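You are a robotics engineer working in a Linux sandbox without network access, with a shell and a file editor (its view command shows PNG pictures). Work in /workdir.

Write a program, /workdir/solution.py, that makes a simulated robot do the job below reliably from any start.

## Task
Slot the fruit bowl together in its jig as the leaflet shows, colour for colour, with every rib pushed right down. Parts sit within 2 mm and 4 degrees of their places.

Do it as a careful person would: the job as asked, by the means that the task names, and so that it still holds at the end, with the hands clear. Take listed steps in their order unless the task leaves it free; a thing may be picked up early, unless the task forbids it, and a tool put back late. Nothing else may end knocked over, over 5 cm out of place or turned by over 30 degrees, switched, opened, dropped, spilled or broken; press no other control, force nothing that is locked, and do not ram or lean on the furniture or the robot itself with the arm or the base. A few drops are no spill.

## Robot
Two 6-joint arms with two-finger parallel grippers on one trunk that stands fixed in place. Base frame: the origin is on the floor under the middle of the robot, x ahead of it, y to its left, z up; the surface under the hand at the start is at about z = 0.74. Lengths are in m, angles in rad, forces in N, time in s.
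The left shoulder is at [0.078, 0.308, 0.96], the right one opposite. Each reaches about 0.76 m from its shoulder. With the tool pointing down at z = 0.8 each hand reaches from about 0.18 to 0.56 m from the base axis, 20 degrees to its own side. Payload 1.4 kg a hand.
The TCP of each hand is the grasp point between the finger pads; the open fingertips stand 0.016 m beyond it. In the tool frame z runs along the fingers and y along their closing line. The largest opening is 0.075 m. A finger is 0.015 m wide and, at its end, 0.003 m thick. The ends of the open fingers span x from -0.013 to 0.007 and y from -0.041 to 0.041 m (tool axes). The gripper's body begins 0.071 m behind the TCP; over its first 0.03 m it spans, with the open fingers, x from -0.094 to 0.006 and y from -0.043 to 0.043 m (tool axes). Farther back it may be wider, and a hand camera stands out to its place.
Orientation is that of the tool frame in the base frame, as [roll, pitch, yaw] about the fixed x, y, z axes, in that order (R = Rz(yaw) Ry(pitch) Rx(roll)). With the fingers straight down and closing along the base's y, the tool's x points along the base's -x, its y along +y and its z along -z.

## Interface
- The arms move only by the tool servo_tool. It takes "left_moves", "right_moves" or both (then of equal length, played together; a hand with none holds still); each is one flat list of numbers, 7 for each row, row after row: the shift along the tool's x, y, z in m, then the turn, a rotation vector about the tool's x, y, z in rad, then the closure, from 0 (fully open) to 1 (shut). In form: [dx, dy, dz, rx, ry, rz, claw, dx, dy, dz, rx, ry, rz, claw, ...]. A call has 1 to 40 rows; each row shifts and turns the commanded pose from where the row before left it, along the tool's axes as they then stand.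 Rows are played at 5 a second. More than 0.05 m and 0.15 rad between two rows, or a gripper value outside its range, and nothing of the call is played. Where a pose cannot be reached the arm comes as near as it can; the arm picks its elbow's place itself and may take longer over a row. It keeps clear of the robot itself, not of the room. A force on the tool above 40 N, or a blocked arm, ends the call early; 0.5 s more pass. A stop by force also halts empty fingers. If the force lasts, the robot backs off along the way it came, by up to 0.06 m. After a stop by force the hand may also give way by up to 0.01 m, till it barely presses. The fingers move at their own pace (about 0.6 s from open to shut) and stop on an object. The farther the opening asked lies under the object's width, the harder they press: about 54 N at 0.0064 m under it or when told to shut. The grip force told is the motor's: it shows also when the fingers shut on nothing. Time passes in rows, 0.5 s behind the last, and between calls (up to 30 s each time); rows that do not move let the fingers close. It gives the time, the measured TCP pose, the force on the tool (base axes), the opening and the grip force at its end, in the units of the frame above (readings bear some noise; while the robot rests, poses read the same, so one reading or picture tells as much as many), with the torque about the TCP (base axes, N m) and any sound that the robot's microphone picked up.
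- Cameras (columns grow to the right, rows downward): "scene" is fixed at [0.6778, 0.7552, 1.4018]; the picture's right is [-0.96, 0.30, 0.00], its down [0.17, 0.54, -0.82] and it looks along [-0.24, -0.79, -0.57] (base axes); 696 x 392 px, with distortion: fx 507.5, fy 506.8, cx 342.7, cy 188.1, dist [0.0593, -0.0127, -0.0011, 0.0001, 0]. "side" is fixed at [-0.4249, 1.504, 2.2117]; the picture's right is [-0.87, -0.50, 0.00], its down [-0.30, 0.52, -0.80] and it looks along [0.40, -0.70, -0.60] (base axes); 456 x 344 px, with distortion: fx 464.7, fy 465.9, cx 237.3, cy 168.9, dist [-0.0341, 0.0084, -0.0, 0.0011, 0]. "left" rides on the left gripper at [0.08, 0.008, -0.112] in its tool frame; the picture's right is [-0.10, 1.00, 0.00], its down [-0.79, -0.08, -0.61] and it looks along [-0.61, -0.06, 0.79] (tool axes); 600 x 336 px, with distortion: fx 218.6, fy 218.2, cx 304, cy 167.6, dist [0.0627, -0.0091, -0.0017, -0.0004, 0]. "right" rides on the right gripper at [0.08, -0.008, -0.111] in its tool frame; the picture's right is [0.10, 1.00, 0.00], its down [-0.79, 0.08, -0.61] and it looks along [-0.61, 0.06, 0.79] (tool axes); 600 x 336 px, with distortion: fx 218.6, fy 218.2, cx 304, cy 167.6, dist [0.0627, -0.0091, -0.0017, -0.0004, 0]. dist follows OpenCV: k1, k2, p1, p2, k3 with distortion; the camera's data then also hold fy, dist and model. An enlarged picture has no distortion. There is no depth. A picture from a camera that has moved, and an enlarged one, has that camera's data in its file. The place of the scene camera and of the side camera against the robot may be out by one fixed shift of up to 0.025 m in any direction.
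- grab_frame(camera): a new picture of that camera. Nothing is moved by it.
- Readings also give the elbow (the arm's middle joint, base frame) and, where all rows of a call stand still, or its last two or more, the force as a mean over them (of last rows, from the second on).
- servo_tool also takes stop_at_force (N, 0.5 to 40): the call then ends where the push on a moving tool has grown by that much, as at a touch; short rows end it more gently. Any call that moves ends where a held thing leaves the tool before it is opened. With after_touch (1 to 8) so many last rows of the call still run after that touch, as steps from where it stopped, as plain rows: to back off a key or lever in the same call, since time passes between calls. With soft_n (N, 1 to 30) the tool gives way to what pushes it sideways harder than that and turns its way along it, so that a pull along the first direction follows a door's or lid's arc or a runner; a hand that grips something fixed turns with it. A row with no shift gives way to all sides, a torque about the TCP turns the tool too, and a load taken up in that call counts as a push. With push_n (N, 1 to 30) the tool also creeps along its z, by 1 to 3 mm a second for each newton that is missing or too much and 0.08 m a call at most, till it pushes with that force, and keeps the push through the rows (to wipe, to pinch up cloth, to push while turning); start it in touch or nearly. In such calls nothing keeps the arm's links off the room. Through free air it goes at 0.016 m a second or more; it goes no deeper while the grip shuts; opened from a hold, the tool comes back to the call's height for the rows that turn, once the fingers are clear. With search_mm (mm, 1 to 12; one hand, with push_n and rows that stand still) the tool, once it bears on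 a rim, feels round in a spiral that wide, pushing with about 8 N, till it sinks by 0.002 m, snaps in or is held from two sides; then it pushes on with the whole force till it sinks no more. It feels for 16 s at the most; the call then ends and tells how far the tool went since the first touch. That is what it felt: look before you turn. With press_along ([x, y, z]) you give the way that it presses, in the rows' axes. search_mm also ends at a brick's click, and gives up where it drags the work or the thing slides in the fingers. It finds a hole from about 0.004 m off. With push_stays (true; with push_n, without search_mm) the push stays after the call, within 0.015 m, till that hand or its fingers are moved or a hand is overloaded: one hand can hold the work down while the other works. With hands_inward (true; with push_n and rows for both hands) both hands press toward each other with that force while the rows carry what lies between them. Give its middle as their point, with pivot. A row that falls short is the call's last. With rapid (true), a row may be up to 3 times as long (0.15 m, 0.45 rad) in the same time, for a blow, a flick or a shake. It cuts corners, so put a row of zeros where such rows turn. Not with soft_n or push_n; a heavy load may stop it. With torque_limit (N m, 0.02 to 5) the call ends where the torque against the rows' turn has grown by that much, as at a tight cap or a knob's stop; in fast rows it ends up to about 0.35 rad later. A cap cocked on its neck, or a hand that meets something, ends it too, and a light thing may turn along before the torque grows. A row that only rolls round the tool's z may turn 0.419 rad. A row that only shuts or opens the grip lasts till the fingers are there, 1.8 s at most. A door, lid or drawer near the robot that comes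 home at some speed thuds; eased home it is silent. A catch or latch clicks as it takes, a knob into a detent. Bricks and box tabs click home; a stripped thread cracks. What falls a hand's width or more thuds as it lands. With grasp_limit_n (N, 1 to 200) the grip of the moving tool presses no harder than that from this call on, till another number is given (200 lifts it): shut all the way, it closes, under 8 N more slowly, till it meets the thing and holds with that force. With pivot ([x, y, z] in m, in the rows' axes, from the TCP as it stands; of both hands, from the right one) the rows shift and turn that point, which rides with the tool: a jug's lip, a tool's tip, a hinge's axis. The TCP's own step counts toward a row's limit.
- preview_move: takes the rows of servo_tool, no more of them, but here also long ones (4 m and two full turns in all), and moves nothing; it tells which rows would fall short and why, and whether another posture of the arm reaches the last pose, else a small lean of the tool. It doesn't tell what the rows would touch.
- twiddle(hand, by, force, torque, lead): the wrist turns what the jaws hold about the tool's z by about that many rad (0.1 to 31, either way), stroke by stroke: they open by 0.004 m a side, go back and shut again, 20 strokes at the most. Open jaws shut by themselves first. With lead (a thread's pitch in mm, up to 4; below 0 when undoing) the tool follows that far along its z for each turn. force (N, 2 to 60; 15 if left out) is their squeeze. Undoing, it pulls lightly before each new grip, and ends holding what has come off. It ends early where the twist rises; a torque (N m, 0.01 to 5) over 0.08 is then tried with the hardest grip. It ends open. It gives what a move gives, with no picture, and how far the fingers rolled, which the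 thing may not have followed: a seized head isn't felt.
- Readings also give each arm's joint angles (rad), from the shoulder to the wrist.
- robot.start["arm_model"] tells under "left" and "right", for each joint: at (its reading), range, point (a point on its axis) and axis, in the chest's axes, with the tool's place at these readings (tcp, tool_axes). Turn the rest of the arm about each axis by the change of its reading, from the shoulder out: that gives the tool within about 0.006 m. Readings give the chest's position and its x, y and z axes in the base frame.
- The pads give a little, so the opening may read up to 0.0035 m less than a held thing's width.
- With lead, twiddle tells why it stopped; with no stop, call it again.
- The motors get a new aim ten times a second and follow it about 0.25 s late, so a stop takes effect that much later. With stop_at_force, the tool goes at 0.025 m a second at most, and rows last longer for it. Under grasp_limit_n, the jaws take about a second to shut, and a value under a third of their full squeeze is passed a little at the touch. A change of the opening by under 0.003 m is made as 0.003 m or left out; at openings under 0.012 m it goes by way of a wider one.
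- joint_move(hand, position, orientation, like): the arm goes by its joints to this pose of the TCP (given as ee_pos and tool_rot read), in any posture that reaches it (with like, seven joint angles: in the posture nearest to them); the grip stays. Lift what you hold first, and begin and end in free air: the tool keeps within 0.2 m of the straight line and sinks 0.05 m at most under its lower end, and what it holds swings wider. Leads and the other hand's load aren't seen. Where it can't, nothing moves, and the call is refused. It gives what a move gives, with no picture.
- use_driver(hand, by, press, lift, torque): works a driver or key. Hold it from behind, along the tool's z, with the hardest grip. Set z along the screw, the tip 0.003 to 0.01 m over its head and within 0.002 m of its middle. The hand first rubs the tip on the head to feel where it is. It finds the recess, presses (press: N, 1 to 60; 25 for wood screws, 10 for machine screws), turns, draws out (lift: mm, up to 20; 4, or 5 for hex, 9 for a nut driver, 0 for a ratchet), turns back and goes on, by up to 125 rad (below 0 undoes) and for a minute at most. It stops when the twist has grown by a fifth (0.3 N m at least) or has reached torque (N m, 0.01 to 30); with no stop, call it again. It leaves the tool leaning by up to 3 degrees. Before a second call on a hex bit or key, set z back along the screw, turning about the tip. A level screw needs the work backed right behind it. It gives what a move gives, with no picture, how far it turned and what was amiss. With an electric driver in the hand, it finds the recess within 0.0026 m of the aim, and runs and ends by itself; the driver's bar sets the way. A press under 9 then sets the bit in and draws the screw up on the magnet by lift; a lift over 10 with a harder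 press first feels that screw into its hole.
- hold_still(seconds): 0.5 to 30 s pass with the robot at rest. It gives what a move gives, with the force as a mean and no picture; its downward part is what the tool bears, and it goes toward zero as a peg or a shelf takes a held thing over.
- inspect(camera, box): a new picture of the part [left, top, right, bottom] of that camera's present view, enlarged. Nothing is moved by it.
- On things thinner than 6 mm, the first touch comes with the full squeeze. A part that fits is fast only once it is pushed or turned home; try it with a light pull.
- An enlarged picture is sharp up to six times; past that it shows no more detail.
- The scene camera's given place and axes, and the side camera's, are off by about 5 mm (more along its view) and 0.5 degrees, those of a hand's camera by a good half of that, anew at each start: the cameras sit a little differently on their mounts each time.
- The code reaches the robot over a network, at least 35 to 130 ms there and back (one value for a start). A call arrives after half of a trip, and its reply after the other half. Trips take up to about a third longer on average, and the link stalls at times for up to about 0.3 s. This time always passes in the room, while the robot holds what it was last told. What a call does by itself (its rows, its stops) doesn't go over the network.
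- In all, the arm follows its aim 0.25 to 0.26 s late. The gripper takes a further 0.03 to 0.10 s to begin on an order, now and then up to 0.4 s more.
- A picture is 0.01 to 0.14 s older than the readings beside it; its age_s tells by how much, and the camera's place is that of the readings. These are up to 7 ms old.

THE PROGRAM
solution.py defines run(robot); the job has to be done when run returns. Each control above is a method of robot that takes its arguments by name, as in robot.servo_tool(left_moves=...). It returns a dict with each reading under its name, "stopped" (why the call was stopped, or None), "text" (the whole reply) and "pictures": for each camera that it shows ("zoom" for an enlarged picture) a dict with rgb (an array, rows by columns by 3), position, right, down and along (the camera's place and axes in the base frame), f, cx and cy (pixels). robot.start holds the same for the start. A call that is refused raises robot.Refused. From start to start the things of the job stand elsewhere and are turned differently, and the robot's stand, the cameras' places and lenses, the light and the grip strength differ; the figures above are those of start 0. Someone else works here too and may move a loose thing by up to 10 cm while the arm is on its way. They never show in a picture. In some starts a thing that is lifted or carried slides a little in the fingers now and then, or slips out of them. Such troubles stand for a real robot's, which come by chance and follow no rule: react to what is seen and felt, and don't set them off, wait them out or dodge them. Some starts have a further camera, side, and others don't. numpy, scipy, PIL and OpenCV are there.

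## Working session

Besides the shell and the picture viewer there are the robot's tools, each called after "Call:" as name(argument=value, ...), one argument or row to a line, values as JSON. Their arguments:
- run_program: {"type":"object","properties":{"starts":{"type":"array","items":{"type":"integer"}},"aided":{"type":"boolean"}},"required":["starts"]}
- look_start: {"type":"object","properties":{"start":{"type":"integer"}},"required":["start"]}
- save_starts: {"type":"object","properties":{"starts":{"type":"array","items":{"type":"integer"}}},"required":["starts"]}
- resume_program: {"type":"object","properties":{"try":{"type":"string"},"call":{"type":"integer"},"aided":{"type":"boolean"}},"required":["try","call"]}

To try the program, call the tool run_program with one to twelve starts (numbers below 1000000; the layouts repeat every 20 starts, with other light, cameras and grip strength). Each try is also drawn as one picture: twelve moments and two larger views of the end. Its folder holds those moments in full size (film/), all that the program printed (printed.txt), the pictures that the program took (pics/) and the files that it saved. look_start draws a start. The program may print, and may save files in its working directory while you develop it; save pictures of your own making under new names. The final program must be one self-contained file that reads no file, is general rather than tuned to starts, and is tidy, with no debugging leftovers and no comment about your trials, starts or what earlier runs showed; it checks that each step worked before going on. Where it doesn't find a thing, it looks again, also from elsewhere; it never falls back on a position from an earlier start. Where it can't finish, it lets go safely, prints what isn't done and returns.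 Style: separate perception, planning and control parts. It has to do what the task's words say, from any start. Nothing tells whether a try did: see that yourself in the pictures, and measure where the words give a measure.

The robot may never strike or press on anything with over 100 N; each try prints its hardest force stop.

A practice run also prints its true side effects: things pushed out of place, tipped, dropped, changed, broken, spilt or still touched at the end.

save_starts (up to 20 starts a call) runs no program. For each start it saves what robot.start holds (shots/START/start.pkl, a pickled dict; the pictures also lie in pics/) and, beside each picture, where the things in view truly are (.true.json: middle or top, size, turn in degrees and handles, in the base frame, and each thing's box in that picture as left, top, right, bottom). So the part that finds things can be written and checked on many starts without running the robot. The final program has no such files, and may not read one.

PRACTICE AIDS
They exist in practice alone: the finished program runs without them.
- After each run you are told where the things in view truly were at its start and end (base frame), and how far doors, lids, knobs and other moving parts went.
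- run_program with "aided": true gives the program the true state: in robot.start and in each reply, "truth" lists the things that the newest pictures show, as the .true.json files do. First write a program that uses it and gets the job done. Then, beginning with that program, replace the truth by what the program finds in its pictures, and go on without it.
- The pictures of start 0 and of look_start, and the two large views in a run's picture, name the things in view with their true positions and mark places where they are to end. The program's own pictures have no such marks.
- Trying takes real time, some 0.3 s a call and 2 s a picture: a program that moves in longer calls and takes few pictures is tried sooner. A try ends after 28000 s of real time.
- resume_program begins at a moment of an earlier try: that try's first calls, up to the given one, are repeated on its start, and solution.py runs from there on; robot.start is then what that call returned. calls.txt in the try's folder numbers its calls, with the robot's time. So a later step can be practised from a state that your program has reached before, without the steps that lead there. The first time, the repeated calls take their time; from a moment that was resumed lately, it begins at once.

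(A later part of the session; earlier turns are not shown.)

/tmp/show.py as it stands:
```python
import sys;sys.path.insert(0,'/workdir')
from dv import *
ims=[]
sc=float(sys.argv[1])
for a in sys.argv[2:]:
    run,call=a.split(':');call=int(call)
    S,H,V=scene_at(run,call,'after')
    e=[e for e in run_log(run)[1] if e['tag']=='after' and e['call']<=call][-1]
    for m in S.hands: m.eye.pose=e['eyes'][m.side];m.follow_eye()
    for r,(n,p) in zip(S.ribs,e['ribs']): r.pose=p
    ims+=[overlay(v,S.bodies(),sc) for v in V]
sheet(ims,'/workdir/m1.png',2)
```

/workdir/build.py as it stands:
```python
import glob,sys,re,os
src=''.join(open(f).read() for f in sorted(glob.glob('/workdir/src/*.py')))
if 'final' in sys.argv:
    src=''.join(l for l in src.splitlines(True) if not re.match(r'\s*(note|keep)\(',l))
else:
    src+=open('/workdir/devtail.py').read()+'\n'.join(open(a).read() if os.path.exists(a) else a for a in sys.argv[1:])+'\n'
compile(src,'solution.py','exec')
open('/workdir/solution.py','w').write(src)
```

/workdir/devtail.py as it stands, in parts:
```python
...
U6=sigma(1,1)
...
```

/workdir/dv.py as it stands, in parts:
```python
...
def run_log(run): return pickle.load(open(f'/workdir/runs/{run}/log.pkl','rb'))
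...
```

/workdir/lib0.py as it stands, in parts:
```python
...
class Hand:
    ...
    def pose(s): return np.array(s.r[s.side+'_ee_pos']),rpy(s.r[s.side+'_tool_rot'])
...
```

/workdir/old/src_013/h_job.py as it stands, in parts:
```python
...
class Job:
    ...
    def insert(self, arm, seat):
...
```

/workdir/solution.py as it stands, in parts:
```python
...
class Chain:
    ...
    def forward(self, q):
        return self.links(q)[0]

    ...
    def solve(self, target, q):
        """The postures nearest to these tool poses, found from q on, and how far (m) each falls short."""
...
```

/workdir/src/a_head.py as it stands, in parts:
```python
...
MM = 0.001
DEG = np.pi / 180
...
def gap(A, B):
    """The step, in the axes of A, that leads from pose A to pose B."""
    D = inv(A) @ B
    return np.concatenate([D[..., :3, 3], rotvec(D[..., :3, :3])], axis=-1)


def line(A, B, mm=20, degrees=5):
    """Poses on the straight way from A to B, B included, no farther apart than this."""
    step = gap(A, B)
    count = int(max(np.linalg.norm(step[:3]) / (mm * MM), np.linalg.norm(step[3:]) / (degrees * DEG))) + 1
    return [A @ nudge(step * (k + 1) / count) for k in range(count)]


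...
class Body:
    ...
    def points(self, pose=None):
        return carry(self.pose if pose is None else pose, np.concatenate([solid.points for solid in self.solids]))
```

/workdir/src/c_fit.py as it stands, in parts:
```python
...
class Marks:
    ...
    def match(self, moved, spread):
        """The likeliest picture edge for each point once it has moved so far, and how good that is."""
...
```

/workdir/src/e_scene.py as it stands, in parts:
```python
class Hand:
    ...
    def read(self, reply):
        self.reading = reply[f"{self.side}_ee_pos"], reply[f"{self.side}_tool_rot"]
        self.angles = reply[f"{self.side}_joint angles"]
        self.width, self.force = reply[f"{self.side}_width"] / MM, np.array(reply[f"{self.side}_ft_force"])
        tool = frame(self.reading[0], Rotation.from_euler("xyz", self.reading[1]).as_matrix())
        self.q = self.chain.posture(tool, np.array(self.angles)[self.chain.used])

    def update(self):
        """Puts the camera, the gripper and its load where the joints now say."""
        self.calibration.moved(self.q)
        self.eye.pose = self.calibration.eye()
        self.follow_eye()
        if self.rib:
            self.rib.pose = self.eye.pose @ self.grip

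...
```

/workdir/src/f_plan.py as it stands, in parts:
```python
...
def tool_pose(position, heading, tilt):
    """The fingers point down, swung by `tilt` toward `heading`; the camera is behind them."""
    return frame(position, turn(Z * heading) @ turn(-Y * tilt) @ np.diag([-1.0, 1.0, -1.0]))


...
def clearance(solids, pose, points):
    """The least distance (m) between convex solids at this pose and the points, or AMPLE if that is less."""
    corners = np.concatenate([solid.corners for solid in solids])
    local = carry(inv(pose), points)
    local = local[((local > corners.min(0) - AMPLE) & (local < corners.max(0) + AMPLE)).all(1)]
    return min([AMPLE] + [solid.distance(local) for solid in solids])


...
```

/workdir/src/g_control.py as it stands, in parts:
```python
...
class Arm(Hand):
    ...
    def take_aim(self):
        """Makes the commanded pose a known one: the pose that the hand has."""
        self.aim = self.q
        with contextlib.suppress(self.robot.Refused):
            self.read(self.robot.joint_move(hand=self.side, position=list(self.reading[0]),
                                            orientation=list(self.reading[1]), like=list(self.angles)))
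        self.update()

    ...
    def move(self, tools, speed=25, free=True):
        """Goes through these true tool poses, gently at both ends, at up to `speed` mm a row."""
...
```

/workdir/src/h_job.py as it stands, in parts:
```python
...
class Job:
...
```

View /workdir/m1.png

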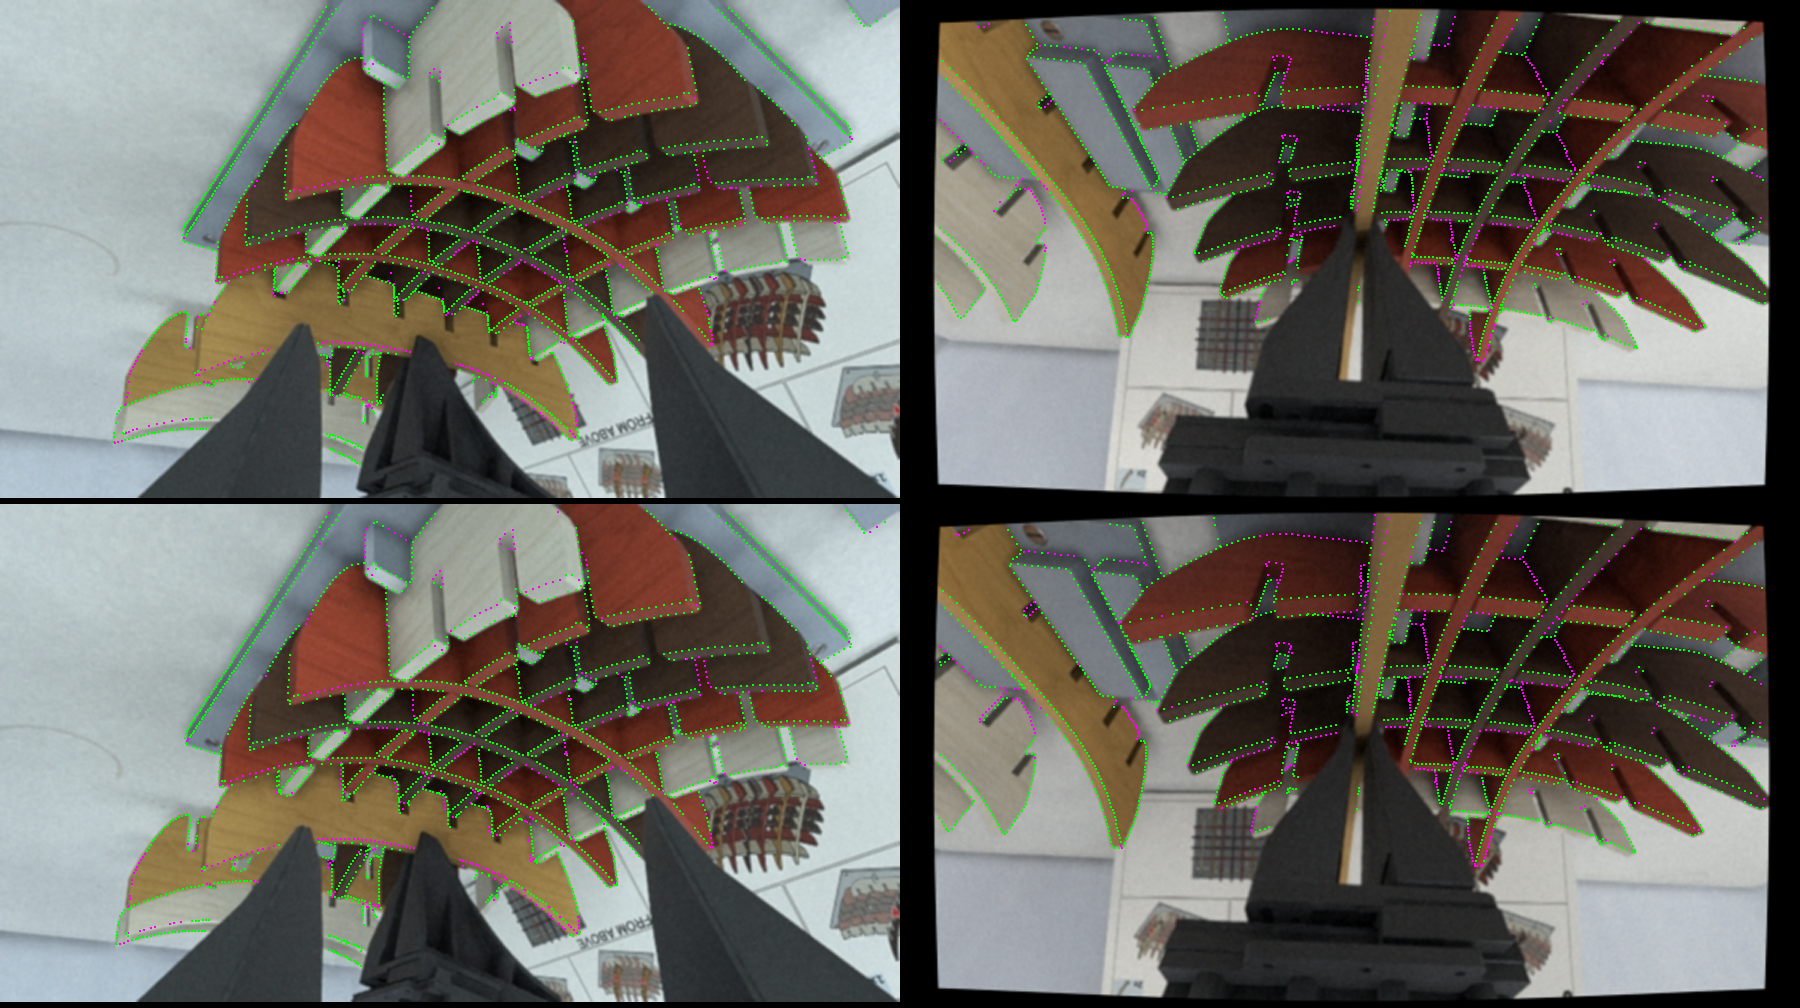

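```bash
cd /workdir && awk '$1>=569 && $1<=581' runs/015_start103/log.txt | grep "eye right\|align\|settle\|down" | cut -c1-170; python3 - <<'EOF'
import sys;sys.path.insert(0,'/workdir')
from dv import *
for run,lo,hi in (('015_start103',564,592),('015_start103',623,640),('015_start109',415,437)):
    st,log=run_log(run);prev=None
    for e in log:
        if e['tag']=='play' and e['side']=='right':
            if lo<=e['call']<=hi: print(e['call'],'dq',np.round((e['q']-prev['q'])*1000,1),'aim-q',np.round((e['aim']-e['q'])*1000,1),e['F'])
            prev=e
        if e['tag']=='after' and e['call'] in range(hi-3,hi+1): print('lag',e['lag']['right']*1000)
EOF
```

```text
 569   settle right [ 0.7 -0.7  2.4  0.3  0.4 -0.1]
 572  eye right [-0.2 -0.0  0.4  0.2  0.0  0.0] sup 0.74
 572  align [ 0.6  0.2  3.1  0.6  0.3 -0.0]
 575  eye right [-0.1  1.1 -0.0  0.1 -0.1 -0.0] sup 0.73
 575  align [-0.0 -2.3  0.8  0.0  0.3 -0.3]
 575   settle right [-0.0 -2.3  0.8  0.0  0.3 -0.3]
 576   settle right [ 0.6 -0.0  0.8  0.5  0.3  0.0]
 578  eye right [0.0 0.4 0.0 0.2 0.1 0.0] sup 0.74
 578  align [-0.1 -0.7  1.6  0.5  0.4 -0.0]
 581  eye right [ 0.2  0.8 -1.7 -0.0  0.1  0.0] sup 0.69
 581 down 0 low 0 [ 0.9  2.6 25.0  0.5 -0.1  0.2] F [ 0.2  0.3 10.8]
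565 dq [ -4.8   7.4  90.8 -93.3 -10.3  -5.8] aim-q [-6.8 10.1  3.1 -5.8 -5.2 -8.3] [-0.4  0.1 -0.4]
568 dq [ 0.2 -2.6  1.7 -2.4 13.6  1.6] aim-q [ -3.8 -20.2  -1.5  -0.2   2.2  -5.3] [ 1.3  1.1 -1.5]
569 dq [ 3.1  1.3  0.  -1.9 -7.6  0. ] aim-q [ -4.9 -11.4  -0.8   1.8  -4.6  -2.7] [3.8 0.7 0.3]
570 dq [ 0.6 -1.1  0.9  2.5  4.6  0.8] aim-q [-3.  -4.6 -1.3 -1.6  5.2 -2.2] [ 2.1  1.2 -1.3]
573 dq [ -4.8  27.3  50.2 -78.9 -13.8   0.1] aim-q [ -7.7  10.7   3.2  -1.3  -6.1 -10.3] [1.4 0.9 1.3]
576 dq [ 1.5  0.9  1.1  2.1 10.2  3.8] aim-q [-5.4  5.9 -0.8 11.2  5.4 -0.2] [-1.9 -1.  -0.5]
579 dq [ -4.    3.2  17.  -31.7 -13.5  -2.3] aim-q [ -7.   45.9  38.6 -61.5  -6.4  -8.1] [ 0.2  0.3 10.8]
582 dq [ 1.9 -5.5 -3.6 12.2  1.5 -0.7] aim-q [ -1.4 -25.5 -18.   21.8   9.4  -0.1] [ 0.2 -0.2 -2.1]
585 dq [  0.7 -11.7  -2.6  15.3  10.8   3.6] aim-q [ -1.5 -23.3  -8.5  15.9   8.1  -3.5] [ 3.7  1.9 -2. ]
586 dq [ 1.2  1.4 -1.2 -5.6 -4.1 -4.3] aim-q [ -2.  -13.1  -3.1  -4.3  -6.9 -10.1] [4.7 1.2 0.3]
587 dq [ 0.9 -0.4  1.5  2.8  1.  -0.6] aim-q [-1.9 -6.2 -3.   9.8 -4.4 -4.5] [2.3 0.2 0.3]
lag [[ -7.605 -19.916 -14.097  -6.122  -7.673  -8.863]
 [  0.434  10.853   6.199  10.006   4.731   0.702]]
590 dq [  1.7  52.9  31.9 -73.8   1.6   3.1] aim-q [ -2.    1.5  23.7 -22.9  -9.1  -3.5] [0.  0.2 2.2]
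lag [[ -7.605 -19.916 -14.097  -6.122  -7.673  -8.863]
 [  0.434  10.853   6.199  10.006   4.731   0.702]]
624 dq [  -6.4    2.2  125.5 -137.6   -8.8   -0.6] aim-q [ -6.3 -37.7  36.  -25.8  -8.9  -8.3] [ 0.7  0.5 -0.4]
627 dq [ 2.  -3.8  8.9 -8.7  5.1 -0.4] aim-q [ -5.2 -14.8   8.7  -5.3   2.9  -4.1] [-1.  -0.2 -0.2]
628 dq [ 0.4  1.8 -9.8  9.1 -1.7  3.4] aim-q [ -3.   -9.2  14.2 -11.8   3.1  -0.2] [-0.2  0.7 -0.5]
631 dq [ -0.8  -3.6  25.1 -29.8  -3.   -7.7] aim-q [ -7.1  23.9  52.5 -58.2  -9.3  -1.1] [-2.2 -1.   7. ]
634 dq [-2.4 -3.5 -7.9 19.9 -0.   1.4] aim-q [ -9.  -30.6  17.7   8.4  -9.6   3.5] [ 3.2  2.2 -1.2]
637 dq [  3.7  -0.   11.7 -22.8  -5.1   7.2] aim-q [ -5.4  30.7  40.8 -47.3  -0.6  -2.7] [-1.  -0.5  7.9]
lag [[ -8.022 -24.822 -14.097 -12.03   -7.585  -9.672]
 [  0.725  10.677  15.243  10.006   3.855   0.491]]
640 dq [  -0.8  -16.8 -115.9  126.1    0.2   -6.4] aim-q [ -3.6 -31.   19.5  -5.5   6.4  -7.1] [-2.  -0.4 -0.9]
418 dq [  6.3  26.8  27.2 -49.5   8.8   0.2] aim-q [ 9.  11.9  7.6 -6.5 16.4  6.6] [ 0.8 -0.1  0.2]
421 dq [  1.2  31.   51.  -82.    0.1   0.2] aim-q [ 9.1 13.4  6.6 -4.7 17.6  8.4] [2.2 0.  0.5]
424 dq [ -8.1  -2.8  42.4 -64.  -21.3 -12.9] aim-q [  0.3  48.4  32.9 -54.8   1.6  -0.3] [ 0.1  0.3 11.1]
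427 dq [ -1.   -9.4 -11.1  26.6   5.3   2. ] aim-q [  2.5 -27.6  -6.1   7.2  16.5   9.6] [-1.  -1.  -2.8]
430 dq [ 0.3  0.9 -4.5 11.7 11.6 12.8] aim-q [  1.1 -14.3  -1.2   3.3  11.6  11.3] [-0.9 -1.  -1.3]
431 dq [ 0.  -0.2 -0.5 -0.8 -4.9 -0.2] aim-q [ 0.5 -7.  -0.1 -9.5 -7.   5.9] [ 1.3  1.  -1. ]
432 dq [-0.3 -0.3  3.3 -3.5  1.1  1.4] aim-q [ 0.6 -3.2 -3.3 -1.2 -4.6  7.7] [ 0.7  1.  -0.6]
lag [[ -4.334 -21.192 -12.128  -7.213  -6.929  -6.914]
 [  7.302  12.      8.157   5.633  11.905   7.4  ]]
435 dq [  6.3  50.3  20.4 -61.8  12.7  -2.6] aim-q [  3.5  13.8  13.6 -14.   13.4   5.9] [0.4 1.5 1.3]
lag [[ -4.334 -21.192 -12.128  -7.213  -6.929  -6.914]
 [  7.302  12.      8.157   5.633  11.905   7.4  ]]
```

```bash
cd /workdir && awk '$1>=1105 && $1<=1200' runs/015_start113/log.txt | grep -v "settle" | cut -c1-150 | awk '{$1=$1};1' | head -90; python3 /tmp/show.py 1 015_start113:1128 015_start113:1180 015_start113:1190 015_start113:1229
```

```text
1109 hunt [55.3 52.5 53.4 55.0] [-0.0 0.1 -0.2 0.2 0.0 -0.2]
1109 slid [-0.0 0.1 0.5 0.4 0.6 -0.1]
1109 eye left [-0.3 -0.4 0.1 -0.0 0.0 -0.0] sup 0.84
1109 eye right [-0.4 0.6 -0.4 0.1 0.1 -0.0] sup 0.74
1109 grip [ 0.0 -0.1 0.2 -0.1 0.0 0.1] sup [0.54, 0.69] doubt [0.4 0.2 0.4 0.3 0.3 0.3]
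1109 align [ 0.1 -0.0 0.1 0.7 -0.3 -0.1]
1112 eye left [ 0.8 -0.3 0.1 -0.0 -0.1 0.1] sup 0.74
1112 eye right [-1.3 0.9 0.1 0.0 -0.3 0.0] sup 0.73
1112 grip [-1.3 0.3 -2.1 -0.0 1.8 0.4] sup [0.56, 0.75] doubt [0.4 0.2 0.4 0.3 0.3 0.2]
1112 down 0 low 9 [-0.3 -0.1 15.1 -0.2 1.4 0.2] F [ 1.8 -0.5 5.2]
1115 hunt [53.2 54.5 50.6 52.9] [-0.0 0.0 0.0 -0.1 -0.0 0.0]
1115 slid [ 0.1 -0.1 0.3 -0.3 -0.1 0.0]
1115 eye left [-0.1 -0.4 0.0 -0.1 0.0 -0.1] sup 0.82
1115 eye right [-0.6 0.1 0.8 0.3 0.1 0.0] sup 0.72
1115 grip [ 0.0 -0.0 -0.0 0.1 -0.0 0.0] sup [0.53, 0.74] doubt [0.4 0.2 0.4 0.3 0.3 0.3]
1115 align [ 0.6 0.4 8.1 0.3 -0.7 0.1]
1120 hunt [54.1 54.1 53.2 54.5] [-0.0 0.1 -0.0 0.1 -0.0 -0.0]
1120 slid [ 0.4 -0.0 2.0 0.2 -0.9 -0.2]
1120 eye left [-0.1 -0.2 0.0 -0.0 0.0 -0.0] sup 0.82
1120 eye right [-0.1 0.8 -0.3 0.2 0.1 -0.0] sup 0.70
1120 grip [ 0.0 -0.1 0.1 -0.1 0.0 0.0] sup [0.54, 0.68] doubt [0.4 0.2 0.4 0.3 0.3 0.3]
1120 align [ 0.3 0.0 -2.2 -0.1 0.9 0.2]
1123 eye left [ 0.1 0.2 -0.2 0.0 -0.1 0.0] sup 0.83
1123 eye right [-0.5 0.9 -0.0 0.1 -0.1 -0.0] sup 0.74
1123 grip [-0.3 0.3 -2.1 0.1 0.9 0.1] sup [0.56, 0.78] doubt [0.5 0.3 0.4 0.3 0.3 0.2]
1123 down 1 low 9 [-0.4 0.2 5.2 0.0 1.0 0.0] F [-1.3 0.3 0.7]
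1128 eye left [ 0.2 0.3 0.2 0.1 -0.1 -0.0] sup 0.84
1128 eye right [-0.6 -0.5 0.5 0.1 0.1 0.0] sup 0.78
1128 CHECK short maple rib [-0.0 0.4 0.0 0.4 -0.0 0.0] sup [75.0 73.0 80.0 84.0 91.0 89.0 69.0 83.0 80.0 84.0 74.0 75.0] z [0.4 0.3 0.3 0.1 0.1 0.
1128 pick cost 10.0
1128 PICK short maple rib right [-34.0 0.0 37.7]
1128 way left 30.0 0.902
1129 way right 30.0 0.874
1131 eye right [ 1.3 0.4 0.0 -0.1 0.0 -0.0] sup 0.78
1131 hunt [74.6 74.6] [ 0.0 0.1 0.0 0.3 0.0 -0.0]
1135 eye right [-0.9 -0.4 -0.2 0.2 -0.2 0.0] sup 0.74
1138 eye right [ 0.0 0.2 -0.2 0.1 0.0 0.1] sup 0.74
1138 grasp right [ 1.0 0.5 0.6 -0.1 -0.2 0.1]
1139 width 5.1000000000000005
1140 next step inf 17.6 right [-34.6 -0.0 36.8]
1140 HAND OVER left [-85.0 0.0 42.6]
1140 way left 30.0 1.003
1141 way right 18.9 0.885
1142 way left 30.0 0.957
1145 eye left [ 0.1 -0.6 -0.5 0.0 -0.2 0.1] sup 0.78
1145 eye right [-0.6 -0.3 -0.5 -0.1 0.1 0.1] sup 0.74
1145 grip [ 0.0 0.1 -0.2 -0.2 0.2 -0.2] sup [0.69, 0.68] doubt [0.9 0.3 0.4 0.4 0.4 0.3]
1145 way left 22.2 0.965
1148 eye left [-0.1 -0.5 -0.3 -0.2 -0.0 -0.0] sup 0.77
1148 eye right [-0.7 -0.0 -0.3 -0.1 0.1 0.1] sup 0.74
1148 grip [-0.0 0.1 -0.0 -0.3 -0.0 0.2] sup [0.69, 0.69] doubt [0.4 0.2 0.4 0.3 0.2 0.2]
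1151 eye left [ 0.3 -0.1 -0.1 -0.1 -0.1 0.1] sup 0.77
1151 eye right [-0.6 -0.1 -0.2 -0.0 0.1 0.1] sup 0.74
1151 grip [-0.0 0.0 -0.0 0.1 -0.0 -0.0] sup [0.66, 0.68] doubt [0.4 0.2 0.4 0.3 0.2 0.1]
1154 eye left [ 0.0 -0.2 -0.0 -0.0 -0.1 -0.0] sup 0.79
1154 eye right [-0.6 0.0 -0.3 -0.0 0.1 0.1] sup 0.74
1154 grip [-0.0 0.0 -0.0 -0.0 0.0 0.0] sup [0.71, 0.69] doubt [0.4 0.2 0.4 0.3 0.2 0.1]
1154 grasp left [ 0.9 -0.7 -0.0 0.2 0.3 -0.1]
1155 width 5.4
1157 way right 28.1 0.955
1158 next step inf 13.1 left [-85.6 -0.0 42.0]
1158 HAND OVER right [-34.0 0.0 41.7]
1158 way right 30.0 1.0
1159 way left 30.0 0.898
1160 way right 30.0 0.958
1163 eye left [ 0.2 -0.7 -0.4 0.0 0.1 -0.1] sup 0.80
1163 grip [-0.7 0.4 1.6 -0.1 0.3 0.4] sup [0.62, 0.79] doubt [0.8 0.5 0.5 0.7 0.3 0.4]
1163 eye right [-0.3 -0.0 -0.3 -0.1 0.1 -0.0] sup 0.80
1163 way right 26.2 0.968
1166 eye left [ 0.2 -0.1 0.1 -0.0 -0.0 -0.0] sup 0.79
1166 grip [ 0.0 -0.3 -0.0 -0.7 0.0 0.1] sup [0.57, 0.49] doubt [0.4 0.4 0.4 0.5 0.2 0.2]
1166 eye right [-0.3 0.0 -0.1 -0.0 0.0 0.1] sup 0.76
1170 eye left [-0.1 -0.1 -0.0 -0.0 -0.0 -0.1] sup 0.79
1170 grip [ 0.0 -0.5 -0.0 -1.1 0.0 0.0] sup [0.53, 0.57] doubt [0.4 0.3 0.4 0.3 0.2 0.2]
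1170 eye right [-0.4 0.5 0.3 -0.0 0.1 0.0] sup 0.74
1176 eye left [-0.0 0.1 0.1 0.0 0.0 -0.0] sup 0.79
1176 grip [-0.0 0.9 -0.0 -0.1 0.0 0.6] sup [0.62, 0.3] doubt [0.4 0.4 0.5 0.5 0.2 0.2]
1176 eye right [-0.2 0.2 0.6 -0.0 0.2 -0.0] sup 0.72
1176 grasp right [-0.4 0.7 1.6 0.5 0.1 -0.2]
1177 width 5.1000000000000005
1179 way left 19.9 0.96
1180 next step 7.2 17.7 right [-32.8 0.0 39.9]
1180 SET IN lean 0.0 [ 66.3 98.8 95.0 83.4 185.0 63.9]
1180 way right 8.7 1.062
1181 way left 18.4 1.01
1184 eye left [-0.6 0.3 1.6 0.1 -0.4 0.2] sup 0.81
1184 eye right [-1.4 0.6 0.9 -0.0 -0.3 0.0] sup 0.78
1184 grip [-0.9 0.3 1.7 -0.2 0.3 -0.0] sup [0.7, 0.69] doubt [0.2 0.2 0.3 0.2 0.2 0.1]
1187 eye left [-0.1 0.4 0.3 0.1 0.0 0.0] sup 0.80
1187 eye right [-1.1 0.2 0.6 -0.0 -0.1 0.0] sup 0.78
```

View /workdir/m1.png

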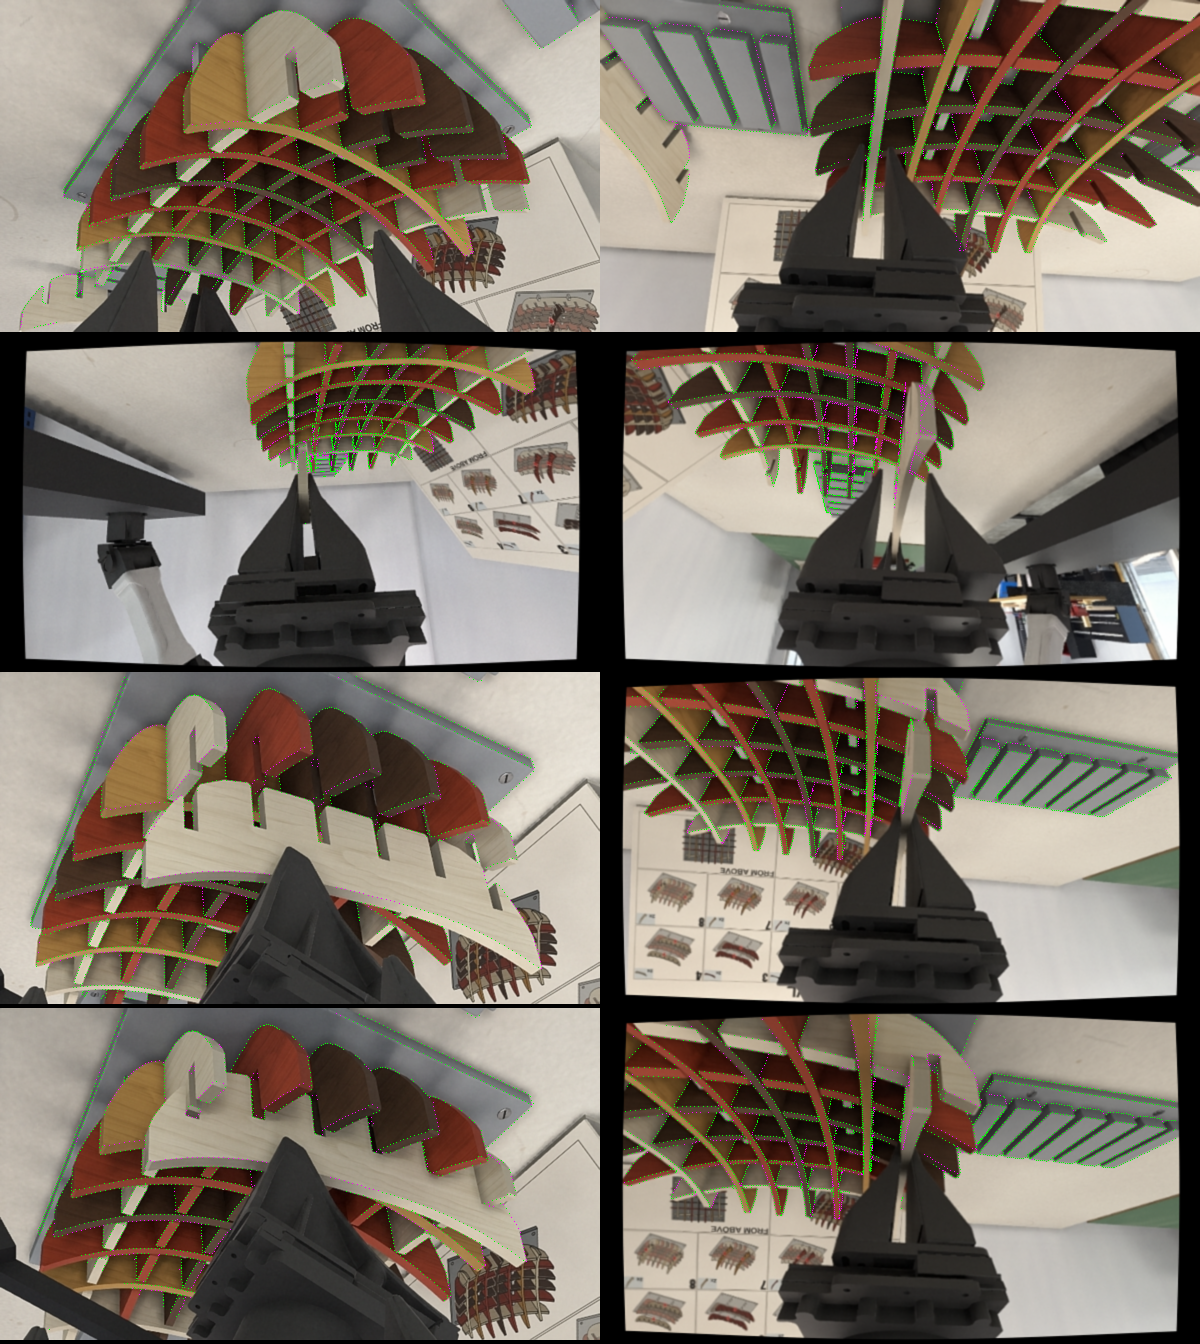

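```bash
cd /workdir && cat shots/3/pics/*scene.true.json 2>/dev/null | head -c 600; grep -l leaflet -r shots --include=*.json | head -3; cat > exp/prev.py <<'EOF'
def _run(robot):
    job=Job(robot);L,R=job.arms
    def txt(r): return [l for l in r['text'].split('\n') if not re.match(r'(t:|left_|right_|chest|\w+ joints allow)',l)]
    import re
    L.move(line(L.body.pose,tool_pose((0.42,0.13,1.0),-70*DEG,25*DEG)))
    R.move(line(R.body.pose,tool_pose((0.42,-0.15,1.0),70*DEG,25*DEG)))
    def go(arm,tool):
        P=np.array([arm.chain.forward(arm.aim)]+line(arm.chain.forward(arm.aim),tool,10))
        rows=np.c_[gap(P[:-1],P[1:]),np.zeros(len(P)-1)].ravel().tolist()
        print('preview',robot.preview_move(**{arm.side+'_moves':rows})['text'][:500])
        r=robot.servo_tool(**{arm.side+'_moves':rows});arm.read(r);arm.aim=arm.chain.solve(tool,arm.q)[0];arm.update()
        print('servo',r['stopped'],txt(r),gap(arm.chain.forward(arm.q),tool)/U6,'apart',clearance(L.body.solids,L.body.pose,R.body.points())/MM,(R.body.pose[:3,3]-L.body.pose[:3,3])/MM)
    go(R,tool_pose((0.42,0.06,1.0),70*DEG,25*DEG))
    go(R,tool_pose((0.42,-0.15,1.0),70*DEG,25*DEG))
    R.take_aim()
    go(R,tool_pose((0.33,0.10,1.02),10*DEG,-10*DEG))
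    go(R,tool_pose((0.42,-0.15,1.0),70*DEG,25*DEG))
    R.take_aim()
    A=R.chain.forward(R.aim)
    rows=(np.r_[A[:3,:3].T@np.array([0.02,0,0]),0,0,0,0].tolist())*16
    r=robot.servo_tool(right_moves=rows);print(txt(r),r['right_ee_pos'])
    r=robot.servo_tool(right_moves=[-x for x in rows]);print(txt(r),r['right_ee_pos'])
EOF
sed -i 's/tool_pose((0.42,0.06,1.0),70/tool_pose((0.42,0.075,1.0),70/; s/\[0.02,0,0\]/[0.012,0.0,0.016]/' exp/prev.py; python3 build.py exp/prev.py
```

```text
{"time_s": 0.0, "things": [{"name": "long maple rib", "centre": [0.558, 0.203, 0.785], "size": [0.246, 0.006, 0.071], "yaw": -6.0, "tilt": 0, "foot_top_z": [0.749, 0.82], "box": [209, 246, 313, 319]}, {"name": "long padauk rib", "centre": [0.568, 0.298, 0.785], "size": [0.273, 0.006, 0.071], "yaw": -6.0, "tilt": 0, "foot_top_z": [0.749, 0.82], "box": [168, 281, 280, 357]}, {"name": "long walnut rib", "centre": [0.551, 0.139, 0.785], "size": [0.28, 0.006, 0.071], "yaw": -6.0, "tilt": 0, "foot_top_z": [0.749, 0.82], "box": [223, 220, 339, 298]}, {"name": "long walnut rib", "centre": [0.561, 0.23
```

Call:
run_program(
  starts=[117],
)

```text
start 117: the program ran to its end; ended at 36 s after 16 calls; force stops 0; side effects: none; picture: runs/018_start117/film.png
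truly, at the start (base frame, m): long maple rib middle [0.558, 0.203, 0.785], turned -6.0 degrees; long padauk rib middle [0.568, 0.298, 0.785], turned -6.0 degrees; long walnut rib middle [0.551, 0.139, 0.785], turned -6.0 degrees; long walnut rib middle [0.561, 0.235, 0.785], turned -6.0 degrees; long padauk rib middle [0.555, 0.171, 0.785], turned -6.0 degrees; long maple rib middle [0.565, 0.267, 0.785], turned -6.0 degrees; short maple rib middle [0.499, -0.356, 0.785], turned -6.0 degrees; short oak rib middle [0.509, -0.26, 0.784], turned -6.0 degrees; short padauk rib middle [0.493, -0.42, 0.784], turned -6.0 degrees; short walnut rib middle [0.506, -0.292, 0.784], turned -6.0 degrees; short padauk rib middle [0.513, -0.229, 0.784], turned -6.0 degrees; short oak rib middle [0.496, -0.388, 0.784], turned -6.0 degrees; short maple rib middle [0.503, -0.324, 0.785], turned -6.0 degrees
truly, at the end (base frame, m): long maple rib middle [0.558, 0.203, 0.785], turned -6.0 degrees; long padauk rib middle [0.568, 0.298, 0.785], turned -6.0 degrees; long walnut rib middle [0.551, 0.139, 0.785], turned -6.0 degrees; long walnut rib middle [0.561, 0.235, 0.785], turned -6.0 degrees; long padauk rib middle [0.555, 0.171, 0.785], turned -6.0 degrees; long maple rib middle [0.565, 0.267, 0.785], turned -6.0 degrees; short maple rib middle [0.499, -0.356, 0.785], turned -6.0 degrees; short oak rib middle [0.509, -0.26, 0.784], turned -6.0 degrees; short padauk rib middle [0.493, -0.42, 0.784], turned -6.0 degrees; short walnut rib middle [0.506, -0.292, 0.784], turned -6.0 degrees; short padauk rib middle [0.513, -0.229, 0.784], turned -6.0 degrees; short oak rib middle [0.496, -0.388, 0.784], turned -6.0 degrees; short maple rib middle [0.503, -0.324, 0.785], turned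 -6.0 degrees
preview right hand would fall short: row 21, 22, 23 (row 21: the arm would meet the other arm; short by 0.005 m and 0.0 rad; no clear posture reaches the last pose from here; it does with the tool turned by [0.227, 0.087, 0.07] rad about the base axes)
servo None ['right hand out of reach, approached as far as the arm can: row 21 (row 21: the arm would meet the other arm; short by 0.004 m and 0.0 rad)'] [-75.3  36.7  19.4  -1.9  -8.9  -0.8] apart -8.116646773854763 [   7.6 -144.4    0.1]
preview every row is in reach
servo None [] [-11.0  15.5  -2.6  -0.0  -1.0  -0.1] apart 30.0 [  11.8 -295.7   -4.7]
preview right hand would fall short: row 14, 15, 16, 17, 18, 19, 20, 21, 22, 23, 24, 25, 26, 27, 28, 29 (row 14: joint 4 at its end (1 is at the shoulder); short by 0.005 m and 0.017 rad; no clear posture reaches the last pose from here)
servo None ['right hand out of reach, approached as far as the arm can: row 14 (row 14: joint 4 at its end (1 is at the shoulder); short by 0.004 m and 0.017 rad)'] [-54.1 141.5   9.1   4.6  17.1  32.1] apart 4.17130370206414 [ -34.7 -174.8   10.3]
preview right hand would fall short: row 6, 10, 13, 16, 19, 21, 23, 25 (row 6: joint 4 at its end (1 is at the shoulder); short by 0.011 m and 0.035 rad; no clear posture reaches the last pose from here; it does with the tool turned by [0.14, -0.454, -0.227] rad about the base axes)
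servo None ['right hand out of reach, approached as far as the arm can: row 5 (row 5: joint 4 at its end (1 is at the shoulder); short by 0.011 m and 0.035 rad)'] [ 67.0 -63.1  -3.5  -3.2 -12.0 -19.0] apart 19.930436425485947 [  -6.3 -190.9   16.2]
['right hand out of reach, approached as far as the arm can: row 1 (row 1: joint 4 at its end (1 is at the shoulder); short by 0.018 m and 0.0 rad)'] [0.413, -0.0599, 1.0149]
["right hand out of reach, approached as far as the arm can: row 16 (row 16: the arm would meet the robot's body; short by 0.018 m and 0.0 rad)"] [0.2339, -0.0571, 0.7752]
```

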